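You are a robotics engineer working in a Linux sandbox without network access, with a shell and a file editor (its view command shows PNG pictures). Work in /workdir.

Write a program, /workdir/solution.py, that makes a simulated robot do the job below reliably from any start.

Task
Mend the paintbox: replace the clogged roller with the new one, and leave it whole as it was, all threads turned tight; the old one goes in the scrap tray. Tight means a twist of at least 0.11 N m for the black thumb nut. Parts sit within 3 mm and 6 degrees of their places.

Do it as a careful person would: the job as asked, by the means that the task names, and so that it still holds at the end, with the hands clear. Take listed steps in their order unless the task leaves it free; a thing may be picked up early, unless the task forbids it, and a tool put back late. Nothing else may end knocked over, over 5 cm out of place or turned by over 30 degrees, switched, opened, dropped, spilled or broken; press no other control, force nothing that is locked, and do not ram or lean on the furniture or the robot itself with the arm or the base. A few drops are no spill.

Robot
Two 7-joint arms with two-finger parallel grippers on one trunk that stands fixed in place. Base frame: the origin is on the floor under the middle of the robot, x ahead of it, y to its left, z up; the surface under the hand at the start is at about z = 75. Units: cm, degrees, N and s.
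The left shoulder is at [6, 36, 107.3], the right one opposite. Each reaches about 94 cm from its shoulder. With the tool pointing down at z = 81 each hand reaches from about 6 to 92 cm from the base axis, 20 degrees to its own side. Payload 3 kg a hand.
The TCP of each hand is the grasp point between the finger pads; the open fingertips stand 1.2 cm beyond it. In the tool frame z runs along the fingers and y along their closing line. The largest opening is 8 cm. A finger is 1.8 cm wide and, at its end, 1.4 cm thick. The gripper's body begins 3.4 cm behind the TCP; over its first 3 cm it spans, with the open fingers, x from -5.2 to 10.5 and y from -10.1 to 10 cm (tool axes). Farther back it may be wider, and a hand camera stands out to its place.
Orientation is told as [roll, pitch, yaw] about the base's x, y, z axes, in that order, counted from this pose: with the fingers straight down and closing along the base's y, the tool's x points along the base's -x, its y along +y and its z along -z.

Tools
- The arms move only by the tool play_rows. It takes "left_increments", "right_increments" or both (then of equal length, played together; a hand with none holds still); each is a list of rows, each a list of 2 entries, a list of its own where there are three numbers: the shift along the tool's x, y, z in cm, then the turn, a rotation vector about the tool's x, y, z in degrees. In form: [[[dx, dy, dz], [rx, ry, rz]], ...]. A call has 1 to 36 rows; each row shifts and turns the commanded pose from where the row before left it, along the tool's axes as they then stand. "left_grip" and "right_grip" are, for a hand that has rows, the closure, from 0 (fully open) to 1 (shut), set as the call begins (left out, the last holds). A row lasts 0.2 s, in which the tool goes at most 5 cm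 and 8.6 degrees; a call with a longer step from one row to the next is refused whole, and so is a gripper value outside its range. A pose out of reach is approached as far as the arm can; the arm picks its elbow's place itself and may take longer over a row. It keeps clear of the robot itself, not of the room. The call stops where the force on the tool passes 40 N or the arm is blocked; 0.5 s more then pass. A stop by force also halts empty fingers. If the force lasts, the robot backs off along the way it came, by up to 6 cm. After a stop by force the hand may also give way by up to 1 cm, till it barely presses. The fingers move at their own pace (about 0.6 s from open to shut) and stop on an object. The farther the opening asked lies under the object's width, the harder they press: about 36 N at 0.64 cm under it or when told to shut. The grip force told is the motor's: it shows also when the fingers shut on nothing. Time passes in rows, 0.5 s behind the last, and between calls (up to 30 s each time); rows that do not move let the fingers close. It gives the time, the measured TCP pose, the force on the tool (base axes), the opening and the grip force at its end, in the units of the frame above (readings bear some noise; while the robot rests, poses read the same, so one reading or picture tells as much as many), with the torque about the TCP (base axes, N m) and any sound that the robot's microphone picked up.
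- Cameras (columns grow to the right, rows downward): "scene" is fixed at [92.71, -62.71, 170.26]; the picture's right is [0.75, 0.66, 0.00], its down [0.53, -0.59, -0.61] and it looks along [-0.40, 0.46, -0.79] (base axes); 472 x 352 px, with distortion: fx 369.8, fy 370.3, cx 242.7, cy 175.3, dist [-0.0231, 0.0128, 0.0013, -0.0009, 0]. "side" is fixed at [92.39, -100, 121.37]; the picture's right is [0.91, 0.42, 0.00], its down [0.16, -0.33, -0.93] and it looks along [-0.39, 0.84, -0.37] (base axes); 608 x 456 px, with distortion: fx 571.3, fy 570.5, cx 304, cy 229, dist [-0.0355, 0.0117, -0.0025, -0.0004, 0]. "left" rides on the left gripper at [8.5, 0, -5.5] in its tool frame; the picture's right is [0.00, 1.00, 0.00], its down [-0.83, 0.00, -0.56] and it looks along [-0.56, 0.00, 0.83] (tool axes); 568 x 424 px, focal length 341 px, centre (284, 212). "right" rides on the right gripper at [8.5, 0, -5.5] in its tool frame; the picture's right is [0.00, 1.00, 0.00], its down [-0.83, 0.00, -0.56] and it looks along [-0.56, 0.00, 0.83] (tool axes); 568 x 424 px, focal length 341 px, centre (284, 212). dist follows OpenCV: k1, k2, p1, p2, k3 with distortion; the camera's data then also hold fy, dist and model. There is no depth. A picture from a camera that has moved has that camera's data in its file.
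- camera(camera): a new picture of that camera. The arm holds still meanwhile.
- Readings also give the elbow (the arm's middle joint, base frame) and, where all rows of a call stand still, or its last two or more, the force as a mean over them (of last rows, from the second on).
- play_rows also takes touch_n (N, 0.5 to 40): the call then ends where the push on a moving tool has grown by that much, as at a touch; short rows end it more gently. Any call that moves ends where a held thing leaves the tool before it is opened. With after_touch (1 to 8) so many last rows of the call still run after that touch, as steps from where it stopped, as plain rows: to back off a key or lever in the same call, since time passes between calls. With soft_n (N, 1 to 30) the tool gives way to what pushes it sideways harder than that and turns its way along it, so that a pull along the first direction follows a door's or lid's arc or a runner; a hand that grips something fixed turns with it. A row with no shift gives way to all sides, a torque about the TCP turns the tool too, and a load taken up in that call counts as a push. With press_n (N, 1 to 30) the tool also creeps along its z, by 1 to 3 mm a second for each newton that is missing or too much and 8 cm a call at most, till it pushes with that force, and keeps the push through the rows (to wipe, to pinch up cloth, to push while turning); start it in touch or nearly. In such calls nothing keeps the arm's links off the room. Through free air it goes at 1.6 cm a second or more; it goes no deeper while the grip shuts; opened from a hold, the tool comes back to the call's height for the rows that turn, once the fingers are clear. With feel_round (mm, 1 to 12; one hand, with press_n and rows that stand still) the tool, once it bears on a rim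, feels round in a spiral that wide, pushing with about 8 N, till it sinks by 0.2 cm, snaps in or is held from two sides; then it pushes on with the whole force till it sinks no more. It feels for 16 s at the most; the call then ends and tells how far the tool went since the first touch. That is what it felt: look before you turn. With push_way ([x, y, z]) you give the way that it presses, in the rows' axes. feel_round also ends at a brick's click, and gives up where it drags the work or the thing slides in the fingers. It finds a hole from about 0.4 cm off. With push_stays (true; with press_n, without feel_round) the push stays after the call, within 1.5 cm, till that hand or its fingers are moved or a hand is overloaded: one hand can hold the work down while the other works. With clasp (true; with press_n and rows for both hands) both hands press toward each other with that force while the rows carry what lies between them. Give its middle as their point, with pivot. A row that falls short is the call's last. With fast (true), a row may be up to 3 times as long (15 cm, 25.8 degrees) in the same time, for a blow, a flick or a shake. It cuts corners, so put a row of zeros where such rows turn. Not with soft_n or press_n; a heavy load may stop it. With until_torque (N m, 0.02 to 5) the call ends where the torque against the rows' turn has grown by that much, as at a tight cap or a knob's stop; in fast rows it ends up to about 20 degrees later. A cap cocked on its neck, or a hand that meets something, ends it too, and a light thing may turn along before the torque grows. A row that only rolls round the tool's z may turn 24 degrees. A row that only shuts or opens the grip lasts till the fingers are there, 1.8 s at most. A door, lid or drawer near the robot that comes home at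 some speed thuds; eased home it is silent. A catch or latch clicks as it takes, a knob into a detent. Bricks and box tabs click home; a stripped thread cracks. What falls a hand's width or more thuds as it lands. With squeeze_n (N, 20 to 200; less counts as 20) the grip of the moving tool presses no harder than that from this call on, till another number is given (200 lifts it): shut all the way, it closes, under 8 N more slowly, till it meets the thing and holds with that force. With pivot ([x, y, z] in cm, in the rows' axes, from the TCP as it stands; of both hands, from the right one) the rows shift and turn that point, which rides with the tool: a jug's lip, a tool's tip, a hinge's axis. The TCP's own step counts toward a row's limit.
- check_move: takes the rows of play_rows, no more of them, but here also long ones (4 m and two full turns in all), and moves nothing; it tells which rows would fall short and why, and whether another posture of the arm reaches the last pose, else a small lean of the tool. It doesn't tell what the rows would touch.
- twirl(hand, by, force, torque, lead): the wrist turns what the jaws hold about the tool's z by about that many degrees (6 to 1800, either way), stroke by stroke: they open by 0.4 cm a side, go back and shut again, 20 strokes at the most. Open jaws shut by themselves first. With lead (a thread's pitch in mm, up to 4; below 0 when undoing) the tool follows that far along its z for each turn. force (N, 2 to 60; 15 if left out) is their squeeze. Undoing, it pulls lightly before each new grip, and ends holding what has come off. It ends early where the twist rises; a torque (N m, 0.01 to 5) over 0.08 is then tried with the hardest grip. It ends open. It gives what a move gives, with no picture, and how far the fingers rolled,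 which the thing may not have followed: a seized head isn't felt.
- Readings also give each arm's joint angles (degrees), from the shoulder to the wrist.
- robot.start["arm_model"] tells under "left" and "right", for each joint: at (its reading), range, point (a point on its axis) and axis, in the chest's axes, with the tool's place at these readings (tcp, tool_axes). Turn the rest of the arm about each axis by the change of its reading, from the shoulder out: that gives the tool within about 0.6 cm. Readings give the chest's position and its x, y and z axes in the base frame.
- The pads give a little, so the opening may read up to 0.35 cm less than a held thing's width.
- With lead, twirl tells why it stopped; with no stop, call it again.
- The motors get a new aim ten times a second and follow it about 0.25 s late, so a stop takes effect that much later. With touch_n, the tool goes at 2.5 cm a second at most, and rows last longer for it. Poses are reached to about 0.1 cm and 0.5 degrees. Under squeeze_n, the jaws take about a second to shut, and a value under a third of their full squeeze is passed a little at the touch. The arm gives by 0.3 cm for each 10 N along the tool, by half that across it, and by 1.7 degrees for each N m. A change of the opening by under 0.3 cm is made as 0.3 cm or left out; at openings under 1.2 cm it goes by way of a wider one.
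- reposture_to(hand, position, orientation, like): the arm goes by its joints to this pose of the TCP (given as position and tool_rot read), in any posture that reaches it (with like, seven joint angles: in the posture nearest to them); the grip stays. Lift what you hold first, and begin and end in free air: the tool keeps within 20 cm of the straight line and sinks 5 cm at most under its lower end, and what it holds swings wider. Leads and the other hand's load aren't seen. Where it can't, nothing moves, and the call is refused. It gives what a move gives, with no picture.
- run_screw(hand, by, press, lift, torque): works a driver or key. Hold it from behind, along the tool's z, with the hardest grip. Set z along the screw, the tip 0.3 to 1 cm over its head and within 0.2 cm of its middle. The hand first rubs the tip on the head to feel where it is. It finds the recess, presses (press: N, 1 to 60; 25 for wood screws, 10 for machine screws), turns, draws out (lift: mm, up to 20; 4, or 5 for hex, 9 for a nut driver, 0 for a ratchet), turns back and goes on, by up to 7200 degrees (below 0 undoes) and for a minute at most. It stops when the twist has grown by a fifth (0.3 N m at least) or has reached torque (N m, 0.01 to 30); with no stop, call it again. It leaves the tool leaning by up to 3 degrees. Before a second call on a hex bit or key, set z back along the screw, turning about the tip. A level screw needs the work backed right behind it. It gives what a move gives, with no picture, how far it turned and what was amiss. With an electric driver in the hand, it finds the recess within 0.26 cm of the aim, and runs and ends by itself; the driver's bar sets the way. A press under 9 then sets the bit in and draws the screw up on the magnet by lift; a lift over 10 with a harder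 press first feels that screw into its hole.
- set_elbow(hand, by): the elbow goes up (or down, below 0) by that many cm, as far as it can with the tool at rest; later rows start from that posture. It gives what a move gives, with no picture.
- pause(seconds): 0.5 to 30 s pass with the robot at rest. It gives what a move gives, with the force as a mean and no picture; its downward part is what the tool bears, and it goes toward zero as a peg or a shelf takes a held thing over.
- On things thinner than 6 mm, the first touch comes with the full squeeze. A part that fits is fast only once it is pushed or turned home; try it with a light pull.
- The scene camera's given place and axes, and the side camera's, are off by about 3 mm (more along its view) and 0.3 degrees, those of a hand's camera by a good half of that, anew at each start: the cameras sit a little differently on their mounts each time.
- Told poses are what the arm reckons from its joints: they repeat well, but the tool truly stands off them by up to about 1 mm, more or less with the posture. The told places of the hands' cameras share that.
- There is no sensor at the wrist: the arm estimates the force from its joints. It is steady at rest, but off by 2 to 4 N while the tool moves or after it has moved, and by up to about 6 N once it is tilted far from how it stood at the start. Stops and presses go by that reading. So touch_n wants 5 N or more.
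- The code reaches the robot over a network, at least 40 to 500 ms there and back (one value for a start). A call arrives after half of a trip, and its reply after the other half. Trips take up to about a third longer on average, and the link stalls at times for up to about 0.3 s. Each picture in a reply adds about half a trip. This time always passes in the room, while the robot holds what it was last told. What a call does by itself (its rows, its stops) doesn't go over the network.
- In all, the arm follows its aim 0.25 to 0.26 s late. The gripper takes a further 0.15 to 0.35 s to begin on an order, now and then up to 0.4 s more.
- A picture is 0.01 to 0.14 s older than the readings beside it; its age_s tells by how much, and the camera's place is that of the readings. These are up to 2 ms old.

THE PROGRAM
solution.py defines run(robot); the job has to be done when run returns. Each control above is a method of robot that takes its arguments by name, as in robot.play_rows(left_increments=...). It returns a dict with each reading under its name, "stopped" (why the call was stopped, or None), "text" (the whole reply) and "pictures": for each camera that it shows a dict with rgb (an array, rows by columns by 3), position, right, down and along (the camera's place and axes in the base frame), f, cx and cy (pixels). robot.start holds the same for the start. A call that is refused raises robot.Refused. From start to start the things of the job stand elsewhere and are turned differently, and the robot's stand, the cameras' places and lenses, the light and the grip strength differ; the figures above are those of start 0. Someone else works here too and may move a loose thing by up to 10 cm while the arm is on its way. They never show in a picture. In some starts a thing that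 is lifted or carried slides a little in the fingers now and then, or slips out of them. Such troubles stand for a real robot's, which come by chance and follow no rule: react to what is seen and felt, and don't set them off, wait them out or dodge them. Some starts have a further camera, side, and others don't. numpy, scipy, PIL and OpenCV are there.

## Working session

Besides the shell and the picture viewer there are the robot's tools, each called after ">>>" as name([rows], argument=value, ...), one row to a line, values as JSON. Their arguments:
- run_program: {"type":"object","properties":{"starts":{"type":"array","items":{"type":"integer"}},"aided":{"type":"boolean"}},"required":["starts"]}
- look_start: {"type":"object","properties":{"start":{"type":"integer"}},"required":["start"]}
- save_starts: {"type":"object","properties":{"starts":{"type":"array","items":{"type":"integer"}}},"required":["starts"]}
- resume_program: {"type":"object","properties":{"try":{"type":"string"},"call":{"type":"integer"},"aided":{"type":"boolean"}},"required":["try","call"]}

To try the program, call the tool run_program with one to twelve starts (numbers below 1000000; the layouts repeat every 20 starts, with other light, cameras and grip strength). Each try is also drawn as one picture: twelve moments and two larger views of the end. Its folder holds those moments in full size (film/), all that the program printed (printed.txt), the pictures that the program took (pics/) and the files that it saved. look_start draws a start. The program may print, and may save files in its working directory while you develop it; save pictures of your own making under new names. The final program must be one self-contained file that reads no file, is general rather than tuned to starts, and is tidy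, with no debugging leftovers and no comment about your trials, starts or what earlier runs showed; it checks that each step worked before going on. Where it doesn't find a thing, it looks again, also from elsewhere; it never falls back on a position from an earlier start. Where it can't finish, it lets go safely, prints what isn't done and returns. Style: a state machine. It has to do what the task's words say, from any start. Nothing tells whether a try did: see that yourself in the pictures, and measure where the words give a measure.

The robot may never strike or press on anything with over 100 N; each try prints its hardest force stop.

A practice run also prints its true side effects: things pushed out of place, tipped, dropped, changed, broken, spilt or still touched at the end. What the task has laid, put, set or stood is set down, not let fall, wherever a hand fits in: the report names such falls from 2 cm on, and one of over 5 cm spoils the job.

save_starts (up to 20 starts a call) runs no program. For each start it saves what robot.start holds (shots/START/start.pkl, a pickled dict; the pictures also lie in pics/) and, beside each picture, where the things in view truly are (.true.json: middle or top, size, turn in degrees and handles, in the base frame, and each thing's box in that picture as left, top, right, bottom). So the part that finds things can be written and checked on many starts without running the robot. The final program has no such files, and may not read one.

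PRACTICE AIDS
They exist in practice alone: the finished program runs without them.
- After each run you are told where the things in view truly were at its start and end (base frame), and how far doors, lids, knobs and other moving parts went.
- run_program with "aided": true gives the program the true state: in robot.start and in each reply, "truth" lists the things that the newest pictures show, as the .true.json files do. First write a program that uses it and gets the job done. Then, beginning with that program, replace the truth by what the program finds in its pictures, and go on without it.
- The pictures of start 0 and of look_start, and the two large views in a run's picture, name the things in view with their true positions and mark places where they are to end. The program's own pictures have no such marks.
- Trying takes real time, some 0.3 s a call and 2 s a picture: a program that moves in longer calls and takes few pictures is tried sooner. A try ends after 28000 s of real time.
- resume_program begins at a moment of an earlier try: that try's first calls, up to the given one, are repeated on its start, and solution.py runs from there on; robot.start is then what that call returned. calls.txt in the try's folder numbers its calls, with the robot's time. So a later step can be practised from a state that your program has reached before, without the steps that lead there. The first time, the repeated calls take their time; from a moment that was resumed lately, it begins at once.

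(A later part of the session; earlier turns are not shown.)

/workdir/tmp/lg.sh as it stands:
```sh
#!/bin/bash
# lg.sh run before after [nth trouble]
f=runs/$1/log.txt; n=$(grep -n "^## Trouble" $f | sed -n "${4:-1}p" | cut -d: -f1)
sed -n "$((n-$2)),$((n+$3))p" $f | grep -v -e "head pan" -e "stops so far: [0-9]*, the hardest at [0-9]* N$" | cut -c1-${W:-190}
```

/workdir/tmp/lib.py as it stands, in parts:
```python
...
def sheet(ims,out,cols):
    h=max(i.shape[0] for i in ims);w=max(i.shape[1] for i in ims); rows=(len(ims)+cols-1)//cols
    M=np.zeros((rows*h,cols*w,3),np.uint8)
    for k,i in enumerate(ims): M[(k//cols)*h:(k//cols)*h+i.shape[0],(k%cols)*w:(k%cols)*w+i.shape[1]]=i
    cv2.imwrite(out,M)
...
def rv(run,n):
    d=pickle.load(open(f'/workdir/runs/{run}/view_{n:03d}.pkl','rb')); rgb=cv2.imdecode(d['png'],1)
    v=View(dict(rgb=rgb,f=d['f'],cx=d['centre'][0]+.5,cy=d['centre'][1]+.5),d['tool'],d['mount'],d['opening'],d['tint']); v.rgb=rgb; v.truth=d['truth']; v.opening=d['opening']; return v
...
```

```bash
cd /workdir; cat > tmp/q1.py <<'E'
from lib import *
ims=[]
for run,n in (('016_start41',76),('016_start41',92),('016_start43',108),('016_start43',106)):
    v=rv(run,n); ims.append(cv2.resize(np.ascontiguousarray(v.rgb[:,:,::-1]),None,fx=1.4,fy=1.4,interpolation=cv2.INTER_CUBIC))
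sheet(ims,'tmp/a.png',2)
E
PYTHONPATH=tmp python3 tmp/q1.py; bash tmp/lg.sh 016_start44 14 14 1;  bash tmp/lg.sh 016_start44 3 28 2
```

```text
    v76 sight first nut [42.53, -5.1, 75.7] yaw 90.0 s0.87 c0.89 v1.00 m0.82  T[42.5, -5.2, 75.7] 42.0/0
    at part err [0.02, -0.02, -0.06] [0.4, 0.2, -0.1] F [1.4, 0.8, 1.0] open 2.77
661 GRASP first nut right
673 LIFT first nut right
    v79 in hand first nut [42.51, -5.14, 83.75] yaw 44.9 s0.81 c0.99 v0.72 m0.81 grip [0.016, -0.003, 0.702] [-0.0, -0.0, 0.0] T[42.6, -5.2, 83.7] 42.0/0
678 CARRY first nut right
    v80 in hand first nut [56.52, -14.57, 83.83] yaw 155.4 s0.81 c0.98 v0.72 m0.81 grip [0.016, -0.0, 0.705] [0.0, -0.0, -0.0] T[56.6, -14.6, 83.8] 152.0/0
    v80 sight paintbox [58.67, -9.9, 75.09] yaw 65.6 s0.88 c0.77 v0.92 m0.78  T[58.6, -9.9, 77.8] 66.0/0
    v81 in hand first nut [56.56, -14.67, 82.3] yaw 66.0 s0.77 c1.00 v0.72 m0.77 grip [0.016, -0.001, 0.697] [0.1, -0.0, -0.0] T[56.6, -14.7, 82.2] 63.0/0
    v81 gauge [58.66, -9.893, 75.002] yaw 65.63 tilt [-0.17, -0.02] moved [-0.009, 0.01, -0.085] sup [0.9, 0.8] whole 0.84 T[58.6, -9.9, 77.8] 66.0/0
689 SET_ON_STUD first nut right
    over err [0.03, 0.06, 0.88] [0.2, 0.0, -0.2] F [2.2, 0.8, 1.0] open 2.11
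    down err [-0.04, 0.01, 0.08] [0.3, -0.0, -0.1] F [0.1, 0.4, 1.1] open 2.11
    back err [0.02, 0.01, 0.16] [-0.4, -0.2, 134.8] F [-0.3, 0.5, 1.3] open 2.12
## Trouble in state set_on_stud: the first nut didn't go onto its stud
696 RECOVER first nut right
699 CARRY first nut right
    v82 in hand first nut [56.51, -14.61, 83.49] yaw 155.7 s0.78 c0.90 v0.74 m0.74 grip [0.016, 0.007, 1.041] [0.0, -0.0, -0.0] T[56.5, -14.6, 83.4] 19.0/0
    v82 sight paintbox [58.63, -9.92, 75.07] yaw 65.4 s0.87 c0.77 v0.92 m0.76  T[58.6, -9.9, 77.8] 66.0/0
    v83 in hand first nut [56.49, -14.69, 82.26] yaw 65.3 s0.80 c1.00 v0.74 m0.80 grip [0.016, 0.003, 1.034] [0.0, -0.0, -0.0] T[56.5, -14.7, 82.2] -71.0/1
    v83 gauge [58.616, -9.926, 75.002] yaw 65.35 tilt [-0.22, -0.1] moved [-0.011, -0.002, -0.063] sup [0.87, 0.8] whole 0.82 T[58.6, -9.9, 77.8] 66.0/0
708 SET_ON_STUD first nut right
    over err [-0.01, 0.06, 0.91] [0.1, -0.0, -0.0] F [1.6, 2.0, 1.6] open 2.12
    down err [-0.03, -0.0, 0.1] [0.2, 0.1, -0.0] F [2.0, 2.5, 1.0] open 2.12
    back err [-0.01, 0.01, 0.17] [-0.7, -0.4, 135.0] F [2.7, 1.4, 1.5] open 2.14
## Trouble in state set_on_stud: the first nut didn't go onto its stud
714 RECOVER first nut right
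717 CARRY first nut right
    v84 in hand first nut [42.47, -14.98, 77.31] yaw 90.0 s0.74 c0.85 v0.82 m0.69 grip [0.016, 0.0, 1.448] [0.1, 0.0, -0.0] T[42.5, -15.0, 77.2] 178.0/1
    over err [-0.01, 0.06, 0.91] [0.1, -0.0, -0.0] F [1.6, 2.0, 1.6] open 2.12
    down err [-0.03, -0.0, 0.1] [0.2, 0.1, -0.0] F [2.0, 2.5, 1.0] open 2.12
    back err [-0.01, 0.01, 0.17] [-0.7, -0.4, 135.0] F [2.7, 1.4, 1.5] open 2.14
## Trouble in state set_on_stud: the first nut didn't go onto its stud
714 RECOVER first nut right
717 CARRY first nut right
    v84 in hand first nut [42.47, -14.98, 77.31] yaw 90.0 s0.74 c0.85 v0.82 m0.69 grip [0.016, 0.0, 1.448] [0.1, 0.0, -0.0] T[42.5, -15.0, 77.2] 178.0/1
722 SET_DOWN first nut right
    over err [-0.04, 0.03, 1.7] [0.2, -0.2, 0.1] F [1.6, 2.6, 0.7] open 2.11
    down err [-0.01, 0.01, 0.06] [0.2, -0.2, -0.0] F [1.6, 0.9, 1.9] open 2.11
727 RELEASE first nut right
    v85 sight first nut [42.5, -14.94, 75.7] yaw 90.0 s0.81 c0.76 v1.00 m0.71  T[42.5, -15.0, 75.7] 178.0/0
732 CHOOSE first nut right
738 PLAN first nut right
    plan right room 5.5 joints [46.0, 7.0, -17.0, 93.0, 12.0, 97.0, 29.0] stroke 90 cpu 42
    posture right [46.0, 7.0, -17.0, 93.0, 12.0, 97.0, 29.0] -> [44.0, 8.0, -14.0, 93.0, 12.0, 98.0, 30.0] None
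742 APPROACH first nut right
    v87 sight first nut [42.48, -14.95, 75.7] yaw 60.0 s0.90 c0.83 v1.00 m0.82  T[42.5, -15.0, 75.7] 178.0/0
    v88 sight first nut [42.52, -14.92, 75.7] yaw 60.0 s0.88 c0.80 v1.00 m0.78  T[42.5, -15.0, 75.7] 178.0/0
    at part err [0.03, -0.02, 0.03] [0.4, 0.1, -0.1] F [1.7, 2.0, 0.4] open 2.70
753 GRASP first nut right
765 LIFT first nut right
    v91 in hand first nut [42.51, -14.94, 83.71] yaw 15.1 s0.78 c0.94 v0.74 m0.76 grip [0.009, -0.008, 0.77] [-0.1, -0.0, 0.0] T[42.5, -15.0, 83.7] 178.0/0
770 CARRY first nut right
    v92 in hand first nut [56.48, -14.57, 83.74] yaw 155.3 s0.81 c0.98 v0.74 m0.80 grip [0.009, -0.0, 0.787] [0.0, -0.0, 0.0] T[56.5, -14.6, 83.7] -42.0/1
    v92 sight paintbox [58.57, -9.93, 75.08] yaw 65.2 s0.87 c0.77 v0.93 m0.76  T[58.5, -10.0, 77.8] 65.0/0
    v93 in hand first nut [56.39, -14.74, 82.2] yaw 65.5 s0.83 c1.00 v0.74 m0.83 grip [0.009, -0.005, 0.78] [0.0, -0.0, -0.0] T[56.4, -14.8, 82.2] -132.0/0
    v93 gauge [58.538, -9.924, 74.965] yaw 65.09 tilt [-0.15, -0.14] moved [-0.03, 0.005, -0.11] sup [0.86, 0.66] whole 0.75 T[58.5, -10.0, 77.8] 65.0/0
782 SET_ON_STUD first nut right
    over err [0.03, -0.01, 0.99] [0.2, 0.2, -0.1] F [1.3, 1.6, 0.6] open 2.16
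    down err [-0.02, -0.02, 0.12] [0.1, 0.2, -0.1] F [2.2, 1.4, 0.4] open 2.14
    back err [-0.04, -0.06, 0.13] [-0.4, -0.3, 135.0] F [1.1, -3.5, 0.2] open 2.14Traceback (most recent call last):
  File "/workdir/tmp/q1.py", line 1, in <module>
    from lib import *
  File "/workdir/tmp/lib.py", line 3, in <module>
    for _f in sorted(glob.glob('/workdir/src/[a-z]_*.py')): exec(compile(open(_f).read(),_f,'exec'))
                                                            ~~~~^^^^^^^^^^^^^^^^^^^^^^^^^^^^^^^^^^^^
  File "/workdir/src/a_geometry.py", line 11, in <module>
    import cv2
ModuleNotFoundError: No module named 'cv2'
```

View /workdir/tmp/a.png

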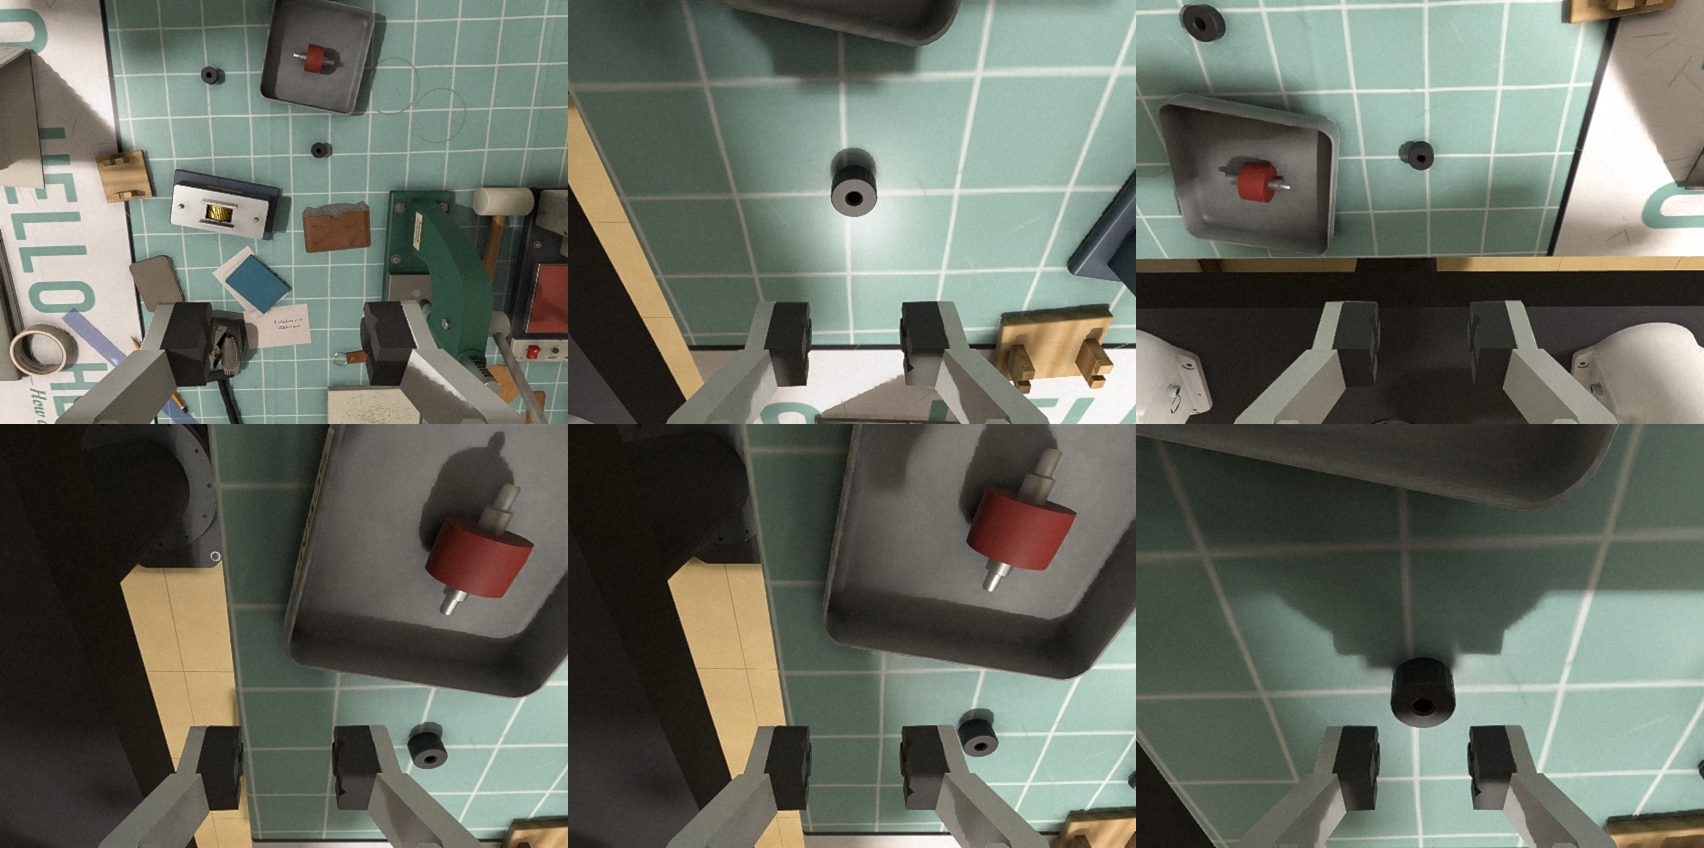

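```bash
cd /workdir; echo $PYTHONPATH; python3 tmp/q1.py
```

```text
(no output)
```

View /workdir/tmp/a.png

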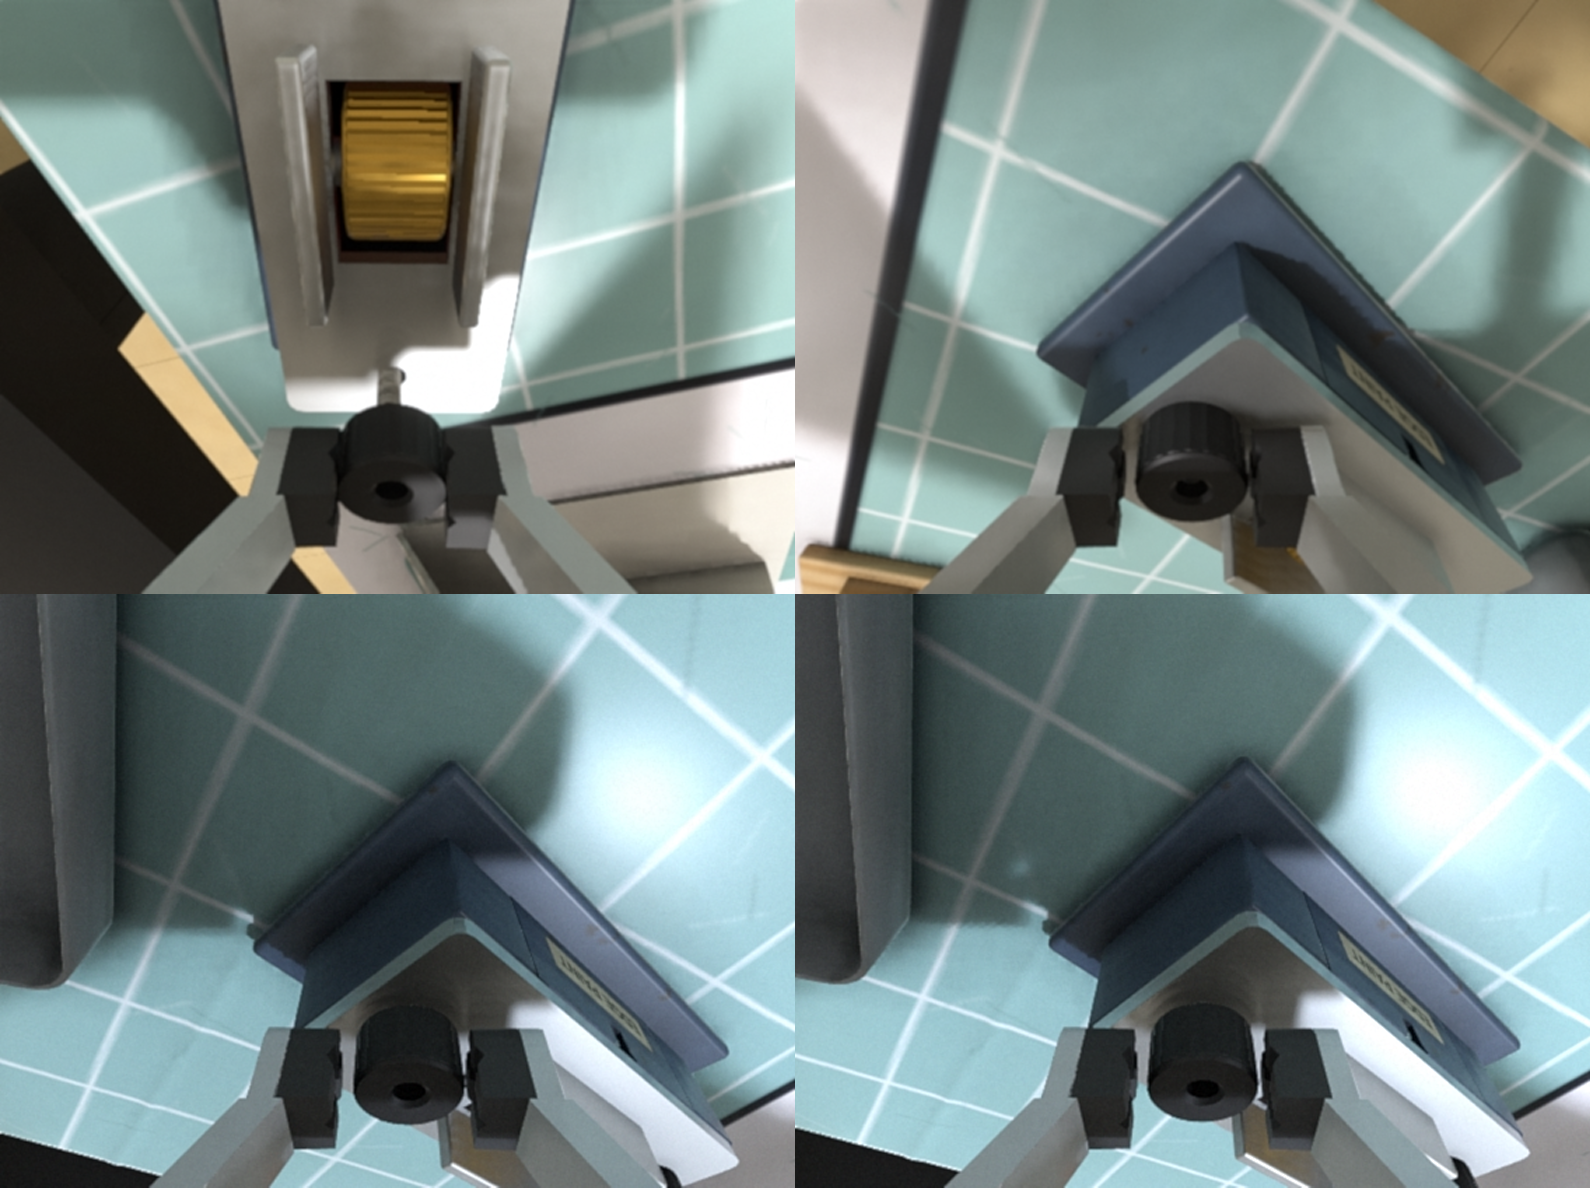

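```bash
cd /workdir; bash tmp/lg.sh 016_start49 4 8 2 | grep -E "err|in hand|##"; bash tmp/lg.sh 016_start49 4 8 3 | grep -E "err|in hand|##"; echo; grep -h -E "^    (down|back) err" runs/016_start4[0-39]/log.txt | grep -B1 back | cut -c1-70; echo; bash tmp/lg.sh 016_start42 8 10 1; ls runs/016_start42 | head -20; ls runs/016_start42/film
```

```text
    over err [0.05, 0.0, 0.95] [-0.0, -0.3, 0.1] F [-1.1, -0.1, 0.4] open 2.12
    down err [-0.01, -0.02, 0.31] [0.1, -0.2, 0.1] F [-1.5, 0.2, -0.4] open 2.12
    back err [0.0, 0.01, 0.39] [1.8, 0.1, 134.4] F [-1.4, 0.4, 2.9] open 2.12
## Trouble in state set_on_stud: the second nut didn't go onto its stud
    v113 in hand second nut [53.66, 18.46, 83.85] yaw -154.7 s0.82 c0.91 v0.70 m0.78 grip [0.058, 0.009, 0.685] [0.0, 0.0, 0.0] T[53.6, 18.3, 83.8] 20.0/0
    v114 in hand second nut [53.44, 18.51, 82.18] yaw -65.2 s0.78 c0.99 v0.71 m0.77 grip [0.058, 0.006, 0.677] [0.1, 0.0, 0.0] T[53.5, 18.3, 82.1] 109.0/1
    over err [-0.0, -0.01, 0.88] [-0.1, -0.0, 0.0] F [-0.1, -0.1, -0.4] open 2.12
    over err [-0.0, -0.01, 0.88] [-0.1, -0.0, 0.0] F [-0.1, -0.1, -0.4] open 2.12
    down err [-0.01, 0.01, 0.34] [0.0, 0.0, 0.0] F [0.2, 0.0, -0.3] open 2.12
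    back err [0.01, 0.01, 0.39] [1.4, -0.4, 134.9] F [-1.7, -0.9, 0.4] open 2.12
## Trouble in state set_on_stud: the second nut didn't go onto its stud
    v115 in hand second nut [37.58, 9.93, 77.67] yaw -89.5 s0.77 c0.82 v0.71 m0.70 grip [0.058, 0.005, 0.682] [0.1, 0.0, 0.0] T[37.6, 9.8, 77.6] 85.0/2
    over err [-0.01, 0.04, 1.66] [0.0, -0.0, 0.1] F [-0.5, -0.7, -1.4] open 2.12
    down err [-0.01, 0.01, 0.01] [0.0, -0.0, -0.0] F [-0.4, -0.7, 1.2] open 2.12

    down err [-0.04, 0.08, -0.1] [-0.1, 0.1, 0.2] F [-2.0, 0.7, 0.3] o
    back err [-0.01, 0.07, -0.08] [0.3, -0.1, 135.0] F [-0.6, -0.5, -0
--
    down err [-0.04, 0.03, 0.05] [0.5, -0.1, -0.3] F [-0.7, 2.5, -0.3]
    back err [0.02, 0.09, 0.12] [1.4, 1.7, 134.8] F [0.0, 1.2, 1.6] op
--
    down err [-0.05, -0.1, -0.18] [0.3, -0.0, 0.0] F [-2.7, -2.3, -1.6
    back err [0.02, -0.08, -0.15] [1.0, 0.7, 134.8] F [0.5, 1.8, 0.8] 
    down err [-0.04, -0.06, 0.01] [0.2, -0.3, 0.1] F [-0.5, -1.4, 0.6]
    back err [0.0, -0.03, 0.02] [1.6, 1.4, 134.6] F [-0.3, -1.8, -0.2]
--
    down err [0.02, -0.0, 0.05] [-0.2, -0.1, 0.3] F [0.8, 1.0, 0.2] op
    back err [0.02, 0.04, 0.09] [-0.2, 0.3, 135.3] F [-3.6, 3.5, 2.3] 
--
    down err [0.01, 0.03, 0.1] [0.1, -0.1, 0.1] F [0.0, -0.7, -0.5] op
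    back err [-0.01, 0.04, 0.13] [0.2, 0.6, 134.9] F [0.6, -1.1, 1.5] 
    down err [0.03, -0.03, 0.08] [-0.2, -0.2, 0.2] F [-0.6, -0.5, 0.3]
    back err [0.05, -0.02, 0.08] [-0.9, 0.3, 134.8] F [0.1, -0.1, 0.1]
--
    down err [-0.05, -0.02, -0.0] [-0.0, -0.3, 0.2] F [-0.6, -1.0, -1.
    back err [-0.03, -0.02, 0.09] [1.9, -0.5, 134.3] F [-0.2, -3.1, -1
    down err [-0.01, -0.02, 0.31] [0.1, -0.2, 0.1] F [-1.5, 0.2, -0.4]
    back err [0.0, 0.01, 0.39] [1.8, 0.1, 134.4] F [-1.4, 0.4, 2.9] op
    down err [-0.01, 0.01, 0.34] [0.0, 0.0, 0.0] F [0.2, 0.0, -0.3] op
    back err [0.01, 0.01, 0.39] [1.4, -0.4, 134.9] F [-1.7, -0.9, 0.4]
--
    down err [-0.06, 0.02, -0.03] [0.2, -0.1, 0.2] F [-0.1, -0.5, 0.0]
    back err [-0.04, 0.09, 0.05] [1.7, -0.0, 135.2] F [-2.4, 2.5, 1.1]

    posture left [46.0, 7.0, -16.0, 93.0, 12.0, 97.0, 29.0] -> [47.0, 8.0, -17.0, 92.0, 12.0, 98.0, 29.0] None
874 APPROACH second nut left
    v94 sight second nut [47.51, 20.0, 75.7] yaw -60.0 s0.96 c0.64 v1.00 m0.77  T[47.4, 19.9, 75.7] 61.0/0
    v95 sight second nut [47.53, 20.0, 75.7] yaw -60.0 s0.83 c0.36 v1.00 m0.49  T[47.4, 19.9, 75.7] 61.0/0
    at part err [0.03, -0.03, -0.04] [0.0, -0.2, 0.0] F [-0.8, -0.4, 1.5] open 2.69
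884 GRASP second nut left
895 LIFT second nut left
    !! 898.6 stopped in row 4 (left hand): the held thing left the tool; the commanded pose is now the measured one
## Trouble in state lift: stopped in row 4 (left hand): the held thing left the tool; the commanded pose is now the measured one
899 RECOVER second nut left
902 SEARCH second nut left
    v98 locate paintbox [47.28, 4.05, 75.0] yaw 100.4 s0.87 c0.81 v0.89 m0.78  T[47.2, 4.0, 77.8] 100.0/0
    v98 locate roller rest [52.92, -11.55, 75.0] yaw 89.6 s0.00 c0.00 v0.00 m0.00  
    v98 locate scrap tray [35.05, 23.22, 75.0] yaw -12.2 s0.82 c0.97 v0.34 m0.46  T[35.2, 23.3, 76.4] -102.0/0
    v98 seated second nut [46.4, 9.43, 80.19] yaw 100.4 s0.13 c0.01 v1.00 m0.01 off [30.53, -36.05, -77.28] [0.4, -0.4, 104.7] T[50.1, 18.8, 76.1] 69.0/90
    v98 seated second nut [46.22, 9.11, 80.44] yaw 100.4 s0.06 c0.00 v1.00 m0.00 off [30.37, -36.38, -77.03] [-1.0, -0.3, 104.7] T[48.1, -1.1, 80.2] -162.0/0
    v98 seated second nut [46.63, 9.09, 80.91] yaw 100.4 s0.09 c0.00 v1.00 m0.00 off [30.78, -36.37, -76.55] [-1.4, -0.1, 104.7] T[48.1, -1.1, 80.2] -162.0/0
    v98 lying second nut [50.27, 18.87, 75.7] yaw 0.0 s0.75 c0.48 v1.00 m0.52  T[50.1, 18.8, 76.1] 69.0/90
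908 CHOOSE second nut left
calls.txt
film
film.png
log.txt
pics
printed.txt
solution.py
view_001.pkl
view_002.pkl
view_003.pkl
view_004.pkl
view_005.pkl
view_006.pkl
view_007.pkl
view_008.pkl
view_009.pkl
view_010.pkl
view_011.pkl
view_012.pkl
view_013.pkl
00_0s.png
01_60s.png
02_96s.png
03_125s.png
04_179s.png
05_253s.png
06_351s.png
07_489s.png
08_669s.png
09_782s.png
10_915s.png
11_1053s.png
```

```bash
cd /workdir; bash tmp/lg.sh 016_start45 3 44 1
```

```text
528 APPROACH cover left
    v65 sight cover [62.49, 12.6, 75.0] yaw 89.9 s0.95 c1.00 v1.00 m0.95  T[62.6, 12.5, 76.0] 90.0/0
    v66 sight cover [62.82, 12.12, 75.0] yaw 89.2 s0.34 c0.50 v0.97 m0.24  T[62.8, 7.4, 76.0] 89.0/0
## Trouble in state approach: the cover isn't where it was
536 RECOVER cover left
540 SEARCH cover left
    v67 locate paintbox [52.94, 1.88, 75.0] yaw 96.0 s0.77 c0.32 v0.69 m0.44  T[53.0, 1.9, 77.8] 95.0/0
    v67 locate roller rest [64.09, -10.93, 75.0] yaw 102.6 s0.85 c0.95 v0.60 m0.83  
    v67 locate scrap tray [49.66, 24.04, 75.0] yaw 20.2 s0.82 c0.99 v0.30 m0.40  T[49.6, 24.3, 76.4] -70.0/0
    v67 lying cover [62.74, 7.47, 75.0] yaw -90.7 s0.92 c0.97 v1.00 m0.91  T[62.8, 7.4, 76.0] 89.0/0
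544 CHOOSE cover left
555 PLAN cover left
    plan left room 2.0 joints [145.0, -22.0, -102.0, 93.0, -8.0, 97.0, 46.0] stroke 0 cpu 44
    posture left [145.0, -22.0, -102.0, 93.0, -8.0, 97.0, 46.0] -> [146.0, -24.0, -101.0, 92.0, -10.0, 97.0, 46.0] None
561 APPROACH cover left
    v69 sight cover [62.71, 7.46, 75.0] yaw -90.9 s0.94 c0.99 v1.00 m0.94  T[62.8, 7.4, 76.0] 89.0/0
    v70 sight cover [62.73, 7.43, 75.0] yaw -90.9 s0.95 c0.91 v1.00 m0.90  T[62.8, 7.4, 76.0] 89.0/0
    at part err [-0.02, -0.06, -0.04] [0.0, 0.1, -0.1] F [-0.7, -0.2, 2.6] open 4.62
572 GRASP cover left
573 LIFT cover left
    v71 in hand cover [62.7, 7.48, 82.51] yaw -90.9 s0.89 c0.85 v0.64 m0.82 grip [0.015, 0.0, 1.96] [-0.1, 0.1, -0.0] T[62.8, 7.5, 83.6] 89.0/0
577 CARRY cover left
    v72 in hand cover [42.49, 2.5, 77.31] yaw -135.0 s0.91 c0.89 v0.64 m0.86 grip [0.033, 0.003, 1.939] [0.1, 0.3, -0.1] T[42.6, 2.5, 78.4] 45.0/0
581 SET_DOWN cover left
    over err [-0.01, 0.04, 2.03] [0.0, 0.0, -0.0] F [-0.6, 0.9, 1.3] open 3.36
    down err [-0.05, 0.02, 0.42] [0.0, 0.0, -0.0] F [-1.9, 0.1, 3.4] open 3.36
## Trouble in state set_down: the cover met something 0.4 cm too high
588 RECOVER cover left
592 CARRY cover left
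    v73 in hand cover [42.58, 2.61, 77.28] yaw -135.0 s0.88 c0.91 v0.64 m0.84 grip [0.124, 0.012, 1.917] [0.0, 3.9, -0.1] T[42.6, 2.5, 78.3] 45.0/3
594 SET_DOWN cover left
    over err [0.01, -0.0, 2.06] [-0.4, 0.3, -0.1] F [-1.9, -0.1, 1.0] open 3.36
    down err [0.02, -0.02, 0.39] [-0.2, -0.2, -0.1] F [-1.7, -0.7, 1.6] open 3.36
## Trouble in state set_down: the cover met something 0.4 cm too high
600 RECOVER cover left
604 CARRY cover left
    v74 in hand cover [42.58, 2.57, 77.35] yaw -135.1 s0.88 c0.91 v0.63 m0.84 grip [0.222, 0.01, 1.88] [-0.1, 7.6, -0.0] T[42.7, 2.5, 78.4] 45.0/3
606 SET_DOWN cover left
    over err [0.0, 0.01, 2.04] [-0.6, -0.2, -0.2] F [-2.4, 0.8, 0.9] open 3.36
    down err [0.03, -0.02, 0.41] [-0.1, -0.4, -0.1] F [-1.3, -0.6, 0.9] open 3.36
## Trouble in state set_down: the cover met something 0.4 cm too high
613 RECOVER cover left
617 CARRY cover left
    v75 in hand cover [42.34, 2.43, 77.29] yaw 44.8 s0.84 c0.94 v0.63 m0.81 grip [0.307, 0.012, 1.848] [-0.0, 11.3, 0.0] T[42.5, 2.4, 78.3] -135.0/4
627 SET_DOWN cover left
    over err [0.14, -0.03, 2.02] [0.1, 0.1, 0.3] F [-2.6, -0.1, -0.5] open 3.36
    down err [0.09, -0.11, 0.42] [-0.1, -0.4, 0.2] F [-3.6, -0.1, 3.5] open 3.36
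## Trouble in state set_down: the cover met something 0.4 cm too high
```

```bash
cd /workdir; bash tmp/lg.sh 016_start49 22 1 2; bash tmp/lg.sh 016_start49 -12 40 3 | tail -26; cat > tmp/q1.py <<'E'
from lib import *
ims=[]
v=rv('016_start45',68); ims.append(v.rgb[:,:,::-1].copy())
for c in ('mat','navy'): ims.append(cv2.cvtColor((v.colours[c]*255).astype(np.uint8),cv2.COLOR_GRAY2BGR))
for n in (111,112,114): ims.append(rv('016_start49',n).rgb[:,:,::-1].copy())
sheet(ims,'tmp/a.png',3)
E
python3 tmp/q1.py
```

```text
780 RELEASE first nut left
    v104 sight paintbox [53.08, 13.22, 75.02] yaw 85.2 s0.88 c0.94 v0.71 m0.86  T[53.0, 13.2, 77.8] 86.0/0
    v104 seated first nut [52.62, 8.08, 80.21] yaw 85.2 s0.91 c1.00 v1.00 m0.91 off [-0.03, 0.03, -0.03] [0.1, 0.2, 150.0] T[52.6, 8.0, 80.2] 51.0/0
784 CHOOSE first nut left
789 PLAN second nut left
    plan left room 4.5 joints [46.0, 7.0, -16.0, 93.0, 12.0, 97.0, 29.0] stroke 90 cpu 47
790 APPROACH second nut left
    v106 sight second nut [39.99, 2.41, 75.7] yaw -90.0 s0.98 c0.37 v1.00 m0.60  T[40.0, 2.3, 75.7] 43.0/0
    v107 sight second nut [40.01, 2.45, 75.7] yaw -90.0 s0.89 c0.79 v1.00 m0.79  T[40.0, 2.3, 75.7] 43.0/0
    at part err [0.0, -0.02, -0.0] [0.3, 0.0, 0.1] F [0.2, -1.7, -0.4] open 2.73
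799 GRASP second nut left
807 LIFT second nut left
    v110 in hand second nut [40.08, 2.46, 83.86] yaw -134.7 s0.71 c0.99 v0.71 m0.71 grip [0.058, 0.007, 0.695] [0.1, 0.0, 0.0] T[40.1, 2.3, 83.8] 43.0/0
811 CARRY second nut left
    v111 in hand second nut [53.59, 18.33, 83.72] yaw -154.8 s0.82 c0.94 v0.71 m0.79 grip [0.058, 0.005, 0.704] [0.0, 0.0, 0.0] T[53.6, 18.2, 83.7] 23.0/0
    v111 sight paintbox [53.04, 13.3, 74.99] yaw 85.2 s0.89 c0.76 v0.90 m0.78  T[53.0, 13.2, 77.8] 86.0/0
    v112 in hand second nut [53.43, 18.5, 82.24] yaw -64.6 s0.74 c0.97 v0.71 m0.73 grip [0.058, 0.005, 0.695] [0.1, 0.0, 0.0] T[53.5, 18.4, 82.2] 113.0/0
    v112 gauge [53.028, 13.314, 75.011] yaw 85.32 tilt [0.77, -0.02] moved [-0.012, 0.018, 0.022] sup [0.85, 0.81] whole 0.83 T[53.0, 13.2, 77.8] 86.0/0
819 SET_ON_STUD second nut left
    over err [0.05, 0.0, 0.95] [-0.0, -0.3, 0.1] F [-1.1, -0.1, 0.4] open 2.12
    down err [-0.01, -0.02, 0.31] [0.1, -0.2, 0.1] F [-1.5, 0.2, -0.4] open 2.12
    back err [0.0, 0.01, 0.39] [1.8, 0.1, 134.4] F [-1.4, 0.4, 2.9] open 2.12
## Trouble in state set_on_stud: the second nut didn't go onto its stud
826 RECOVER second nut lefttmp/lg.sh: line 4: n--12: arithmetic syntax error in expression (error token is "12")
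```

View /workdir/tmp/a.png

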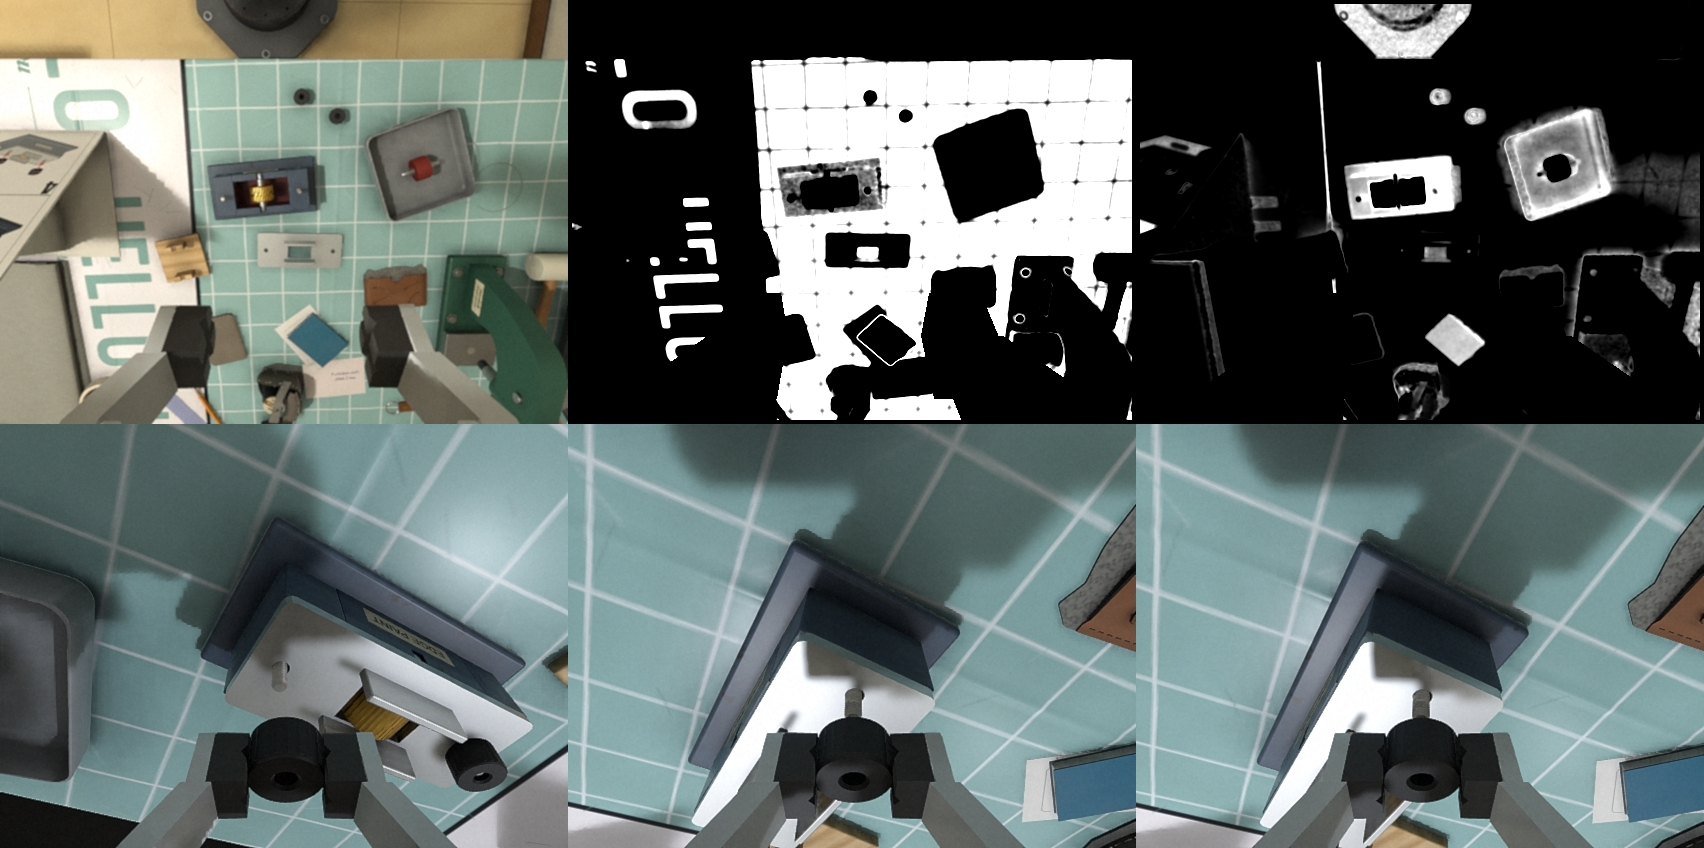

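```bash
cd /workdir; W=210 bash tmp/lg.sh 016_start49 8 44 3 | grep -v -E "APPROACH|CHOOSE|PLAN|plan"; grep -h "tool-stud" runs/016_start49/log.txt | tail -32 | awk '{print $(NF-2),$(NF-1),$NF}' | tr '\n' ' '
```

```text
    v113 in hand second nut [53.66, 18.46, 83.85] yaw -154.7 s0.82 c0.91 v0.70 m0.78 grip [0.058, 0.009, 0.685] [0.0, 0.0, 0.0] T[53.6, 18.3, 83.8] 20.0/0
    v113 sight paintbox [53.02, 13.33, 75.01] yaw 85.2 s0.90 c0.77 v0.91 m0.79  T[53.0, 13.2, 77.8] 86.0/0
    v114 in hand second nut [53.44, 18.51, 82.18] yaw -65.2 s0.78 c0.99 v0.71 m0.77 grip [0.058, 0.006, 0.677] [0.1, 0.0, 0.0] T[53.5, 18.3, 82.1] 109.0/1
    v114 gauge [53.008, 13.341, 75.021] yaw 85.26 tilt [0.77, -0.06] moved [-0.016, 0.012, 0.012] sup [0.88, 0.85] whole 0.88 T[53.0, 13.2, 77.8] 86.0/0
840 SET_ON_STUD second nut left
    over err [-0.0, -0.01, 0.88] [-0.1, -0.0, 0.0] F [-0.1, -0.1, -0.4] open 2.12
    down err [-0.01, 0.01, 0.34] [0.0, 0.0, 0.0] F [0.2, 0.0, -0.3] open 2.12
    back err [0.01, 0.01, 0.39] [1.4, -0.4, 134.9] F [-1.7, -0.9, 0.4] open 2.12
## Trouble in state set_on_stud: the second nut didn't go onto its stud
846 RECOVER second nut left
849 CARRY second nut left
    v115 in hand second nut [37.58, 9.93, 77.67] yaw -89.5 s0.77 c0.82 v0.71 m0.70 grip [0.058, 0.005, 0.682] [0.1, 0.0, 0.0] T[37.6, 9.8, 77.6] 85.0/2
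855 SET_DOWN second nut left
    over err [-0.01, 0.04, 1.66] [0.0, -0.0, 0.1] F [-0.5, -0.7, -1.4] open 2.12
    down err [-0.01, 0.01, 0.01] [0.0, -0.0, -0.0] F [-0.4, -0.7, 1.2] open 2.12
859 RELEASE second nut left
    v116 sight second nut [37.51, 9.95, 75.7] yaw -90.0 s0.90 c0.42 v1.00 m0.59  T[37.5, 9.8, 75.7] 83.0/0
    v118 sight second nut [37.5, 9.91, 75.7] yaw -90.0 s0.98 c0.32 v1.00 m0.56  T[37.5, 9.8, 75.7] 83.0/0
    v119 sight second nut [37.52, 9.94, 75.7] yaw -90.0 s0.88 c0.68 v1.00 m0.72  T[37.5, 9.8, 75.7] 83.0/0
    at part err [0.01, 0.01, -0.04] [-0.0, -0.0, -0.1] F [-0.3, -1.1, 1.6] open 2.73
878 GRASP second nut left
886 LIFT second nut left
    v122 in hand second nut [37.5, 9.94, 83.72] yaw -135.3 s0.71 c0.97 v0.71 m0.70 grip [-0.001, 0.005, 0.751] [0.0, 0.0, 0.0] T[37.5, 9.8, 83.7] 84.0/0
890 CARRY second nut left
    v123 in hand second nut [53.48, 18.52, 83.84] yaw -154.6 s0.76 c0.93 v0.71 m0.73 grip [-0.001, 0.006, 0.76] [0.0, 0.0, 0.0] T[53.5, 18.4, 83.9] 64.0/1
    v123 sight paintbox [53.03, 13.3, 75.01] yaw 85.2 s0.91 c0.75 v0.92 m0.79  T[53.0, 13.2, 77.8] 86.0/0
    v124 in hand second nut [53.49, 18.46, 82.24] yaw -65.1 s0.77 c0.97 v0.71 m0.76 grip [-0.001, 0.005, 0.753] [0.0, 0.0, 0.0] T[53.5, 18.4, 82.2] 154.0/1
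    v124 gauge [53.016, 13.307, 75.024] yaw 85.24 tilt [0.77, -0.05] moved [-0.013, 0.011, 0.016] sup [0.87, 0.84] whole 0.88 T[53.0, 13.2, 77.8] 86.0/0
898 SET_ON_STUD second nut left
    over err [-0.03, -0.05, 0.93] [0.1, 0.0, 0.2] F [-0.2, -1.1, 1.4] open 2.09
    down err [-0.06, 0.02, -0.03] [0.2, -0.1, 0.2] F [-0.1, -0.5, 0.0] open 2.12
    back err [-0.04, 0.09, 0.05] [1.7, -0.0, 135.2] F [-2.4, 2.5, 1.1] open 2.15
904 SCREW second nut left
    v125 height second nut [53.5, 18.54, 80.76] yaw -64.9 s0.82 c1.00 v0.72 m0.82  T[53.5, 18.4, 80.8] 155.0/0
    box moved [0.01, -0.04, 0.0] -0.2 tool-stud [-0.05, 0.09, 0.8]
    turned 0 height 0.535
    v126 height second nut [53.51, 18.42, 80.73] yaw -65.0 s0.64 c0.96 v1.00 m0.63  T[53.5, 18.4, 80.7] -116.0/0
    box moved [0.0, -0.01, -0.0] -0.1 tool-stud [-0.04, -0.01, 0.65]
    turned 270 height 0.510
    v127 height second nut [53.54, 18.48, 80.63] yaw -65.1 s0.74 c0.97 v0.99 m0.73  T[53.5, 18.4, 80.6] -26.0/0
    box moved [0.01, -0.01, -0.0] -0.1 tool-stud [-0.04, 0.06, 0.63]
    turned 540 height 0.411
    v128 height second nut [53.57, 18.47, 80.56] yaw -65.2 s0.70 c0.97 v0.99 m0.69  T[53.5, 18.4, 80.6] 63.0/0
    box moved [0.01, -0.0, -0.0] -0.1 tool-stud [-0.02, 0.04, 0.65]
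    turned 810 height 0.339
    v129 height second nut [53.57, 18.48, 80.5] yaw -65.4 s0.88 c0.97 v1.00 m0.87  T[53.6, 18.4, 80.5] 153.0/0
    box moved [0.04, 0.02, -0.0] -0.2 tool-stud [-0.08, 0.04, 0.62]
    turned 1080 height 0.277
    v130 height second nut [53.54, 18.47, 80.42] yaw -65.3 s0.87 c0.97 v1.00 m0.86  T[53.6, 18.4, 80.4] -118.0/0
[-0.05, 0.02, 0.82] [-0.06, -0.04, 0.79] [-0.07, 0.02, 0.81] [-0.05, -0.05, 0.85] [-0.01, 0.03, 0.66] [-0.05, -0.0, 0.71] [-0.09, 0.04, 0.89] [-0.04, 0.03, 0.61] [-0.07, 0.03, 0.6] [-0.07, 0.06, 0.64] [-0.09, 0.08, 0.63] [-0.07, 0.07, 0.65] [-0.03, 0.04, 0.59] [-0.04, 0.05, 0.8] [-0.01, 0.08, 0.59] [-0.07, 0.03, 0.79] [-0.04, 0.02, 0.69] [-0.05, 0.02, 0.69] [-0.06, 0.02, 0.67] [-0.04, 0.03, 0.7] [-0.05, 0.09, 0.8] [-0.04, -0.01, 0.65] [-0.04, 0.06, 0.63] [-0.02, 0.04, 0.65] [-0.08, 0.04, 0.62] [-0.08, 0.03, 0.6] [-0.09, 0.0, 0.56] [-0.07, 0.04, 0.72] [-0.1, 0.06, 0.74] [-0.08, 0.03, 0.76] [-0.13, 0.01, 0.73] [-0.09, 0.01, 0.7] 
```

```bash
cd /workdir; cat dev/base.py; ls dev; grep -n -E "LIFT first" runs/016_start49/log.txt | head -1; grep -n -B8 -m1 "LIFT first" runs/016_start49/log.txt | cut -c1-150; sed -n '75,100p' runs/016_start49/calls.txt | cut -c1-150
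```

```text
import math, pickle, json
import numpy as np
import cv2
from scipy.spatial.transform import Rotation as Rot

R0 = np.diag([-1.0, 1.0, -1.0])
def rot_of(rpy):
    return Rot.from_euler('xyz', rpy, degrees=True).as_matrix() @ R0
def down(yaw, pitch=0.0, roll=0.0):
    return Rot.from_euler('xyz', [roll, pitch, yaw], degrees=True).as_matrix() @ R0
def uv(a):
    return np.array([math.cos(math.radians(a)), math.sin(math.radians(a)), 0])
def extra(r):
    return ' | '.join(l for l in r['text'].split('\n') if not l.startswith(('left_','right_','chest','time')) and 'allow' not in l)
def truth(r, name):
    return [x for x in r['truth'] if x['name'] == name]
Z = [[0,0,0],[0,0,0]]
class Arm:
    def __init__(s, robot, h):
        s.robot = robot; s.h = h; s.r = robot.start; s.p, s.R = s.pose()
    def pose(s):
        return np.array(s.r[s.h+'_position'], float), rot_of(s.r[s.h+'_tool_rot'])
    def st(s, tag=''):
        r = s.r; h = s.h
        print(tag, r['time'], r[h+'_position'], 'e', (s.pose()[0]-s.p).round(2), r[h+'_tool_rot'], 'F', r[h+'_force'], 'T', r[h+'_ft_torque'][2], 'op', r[h+'_opening'], r[h+'_grasp_force'], 'J7', r[h+'_joint angles'][6], extra(r))
    def play(s, rows, grip=None, free=True, **k):
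        if grip is not None: k[s.h+'_grip'] = float(np.clip(1-grip/8.0, 0, 1))
        q = []; err = np.zeros(6); unit = np.array([.01]*3+[.1]*3)
        for r in rows:
            w = np.r_[r[0], r[1]] + err
            v = np.round(w/unit)*unit; err = w - v
            q.append([[round(float(x),2) for x in v[:3]], [round(float(x),1) for x in v[3:]]])
            s.p = s.p + s.R @ v[:3]; s.R = s.R @ Rot.from_rotvec(v[3:], degrees=True).as_matrix()
        k[s.h+'_increments'] = q
        s.r = s.robot.play_rows(**k)
        s.sync(free, 'press_n' in k)
        return s.r
    def sync(s, free=True, force=False):
        p, R = s.pose()
        rv = Rot.from_matrix(s.R.T @ R).as_rotvec()
        if force or s.r['stopped'] or (free and (np.linalg.norm(p-s.p) > 0.25 or np.degrees(np.linalg.norm(rv)) > 1.2)):
            s.p, s.R = p, R
        elif free:
            s.p = s.p + 0.2*(p-s.p); s.R = s.R @ Rot.from_rotvec(0.2*rv).as_matrix()
    def go(s, p, R=None, step=4.0, turn=8.0, grip=None, **k):
        if R is None: R = s.R
        rv = Rot.from_matrix(s.R.T @ R).as_rotvec(); d = np.array(p, float) - s.p
        n = max(1, int(math.ceil(max(np.linalg.norm(d)/step, np.degrees(np.linalg.norm(rv))/turn))))
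        rows = []; Rc = s.R
        for i in range(n):
            rows.append([Rc.T @ d / n, np.degrees(rv/n)])
            Rc = Rc @ Rot.from_rotvec(rv/n).as_matrix()
        for i in range(0, n, 36):
            s.play(rows[i:i+36], grip, **k)
        return s.r
    def dz(s, d, step=1.0, **k):
        return s.go(s.p + [0,0,d], step=step, **k)
    def grip(s, opening, **k):
        return s.play([Z], grip=opening, free=False, **k)
    def roll(s, deg, dz=0.0, per=23.0, **k):
        n = int(math.ceil(abs(deg)/per))
        return s.play([[[0,0,dz/n],[0,0,deg/n]]]*n, **k)
    def pic(s, name=None, names=(), cam=None):
        cam = cam or s.h
        r = s.robot.camera(camera=cam); p = r['pictures'][cam]; s.last = r
        if name:
            d = dict(p); d['truth'] = r.get('truth'); d['read'] = {k: v for k, v in s.r.items() if k not in ('pictures','truth')}; d['hand'] = s.h
            pickle.dump(d, open(name+'.pkl','wb'))
        if names: print('   TRUTH', [(t['name'][:9], t.get('centre'), t['yaw'], t.get('tilt')) for t in r['truth'] if t['name'] in names])
        return p
NB = ('black thumb nut','paintbox'); CB = ('roller cover', 'paintbox'); RB = ('clogged roller', 'new roller', 'paintbox')
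base.py
e1.py
e2.py
e3.py
e4.py
e5.py
e6.py
e7.py
e8.py
e9.py
x1.py
116:339 LIFT first nut left
108-    box moved [0.02, -0.01, 0.0] -0.0 tool-stud [-0.05, -0.05, 0.85]
109-    turned 2185 height 0.599
110-    v38 height first nut [52.67, 8.19, 80.8] yaw -64.3 s0.79 c0.99 v0.98 m0.79  T[52.7, 8.1, 80.8] 22.0/0
111-    box moved [-0.02, -0.01, 0.0] -0.0 tool-stud [-0.01, 0.03, 0.66]
112-    turned 2455 height 0.591
113-    v39 height first nut [52.69, 8.16, 80.78] yaw -64.3 s0.68 c0.97 v0.99 m0.67  T[52.7, 8.1, 80.8] -68.0/0
114-    box moved [0.04, 0.0, 0.0] 0.0 tool-stud [-0.05, -0.0, 0.71]
115-    turned 2725 height 0.575
116:339 LIFT first nut left
75 140.2 s play_rows
76 140.3 s camera
77 141.7 s play_rows
78 144.7 s play_rows
79 146.2 s play_rows
80 149.2 s play_rows
81 150.0 s play_rows
82 150.1 s camera
83 151.8 s play_rows
84 154.8 s play_rows
85 156.0 s play_rows
86 159.0 s play_rows
87 159.8 s play_rows
88 159.9 s camera
89 161.5 s play_rows
90 164.5 s play_rows
91 165.7 s play_rows
92 168.7 s play_rows
93 169.5 s play_rows
94 169.6 s camera
95 170.6 s play_rows
96 172.0 s play_rows
97 175.0 s play_rows
98 176.5 s play_rows
99 179.5 s play_rows
100 180.3 s play_rows
```

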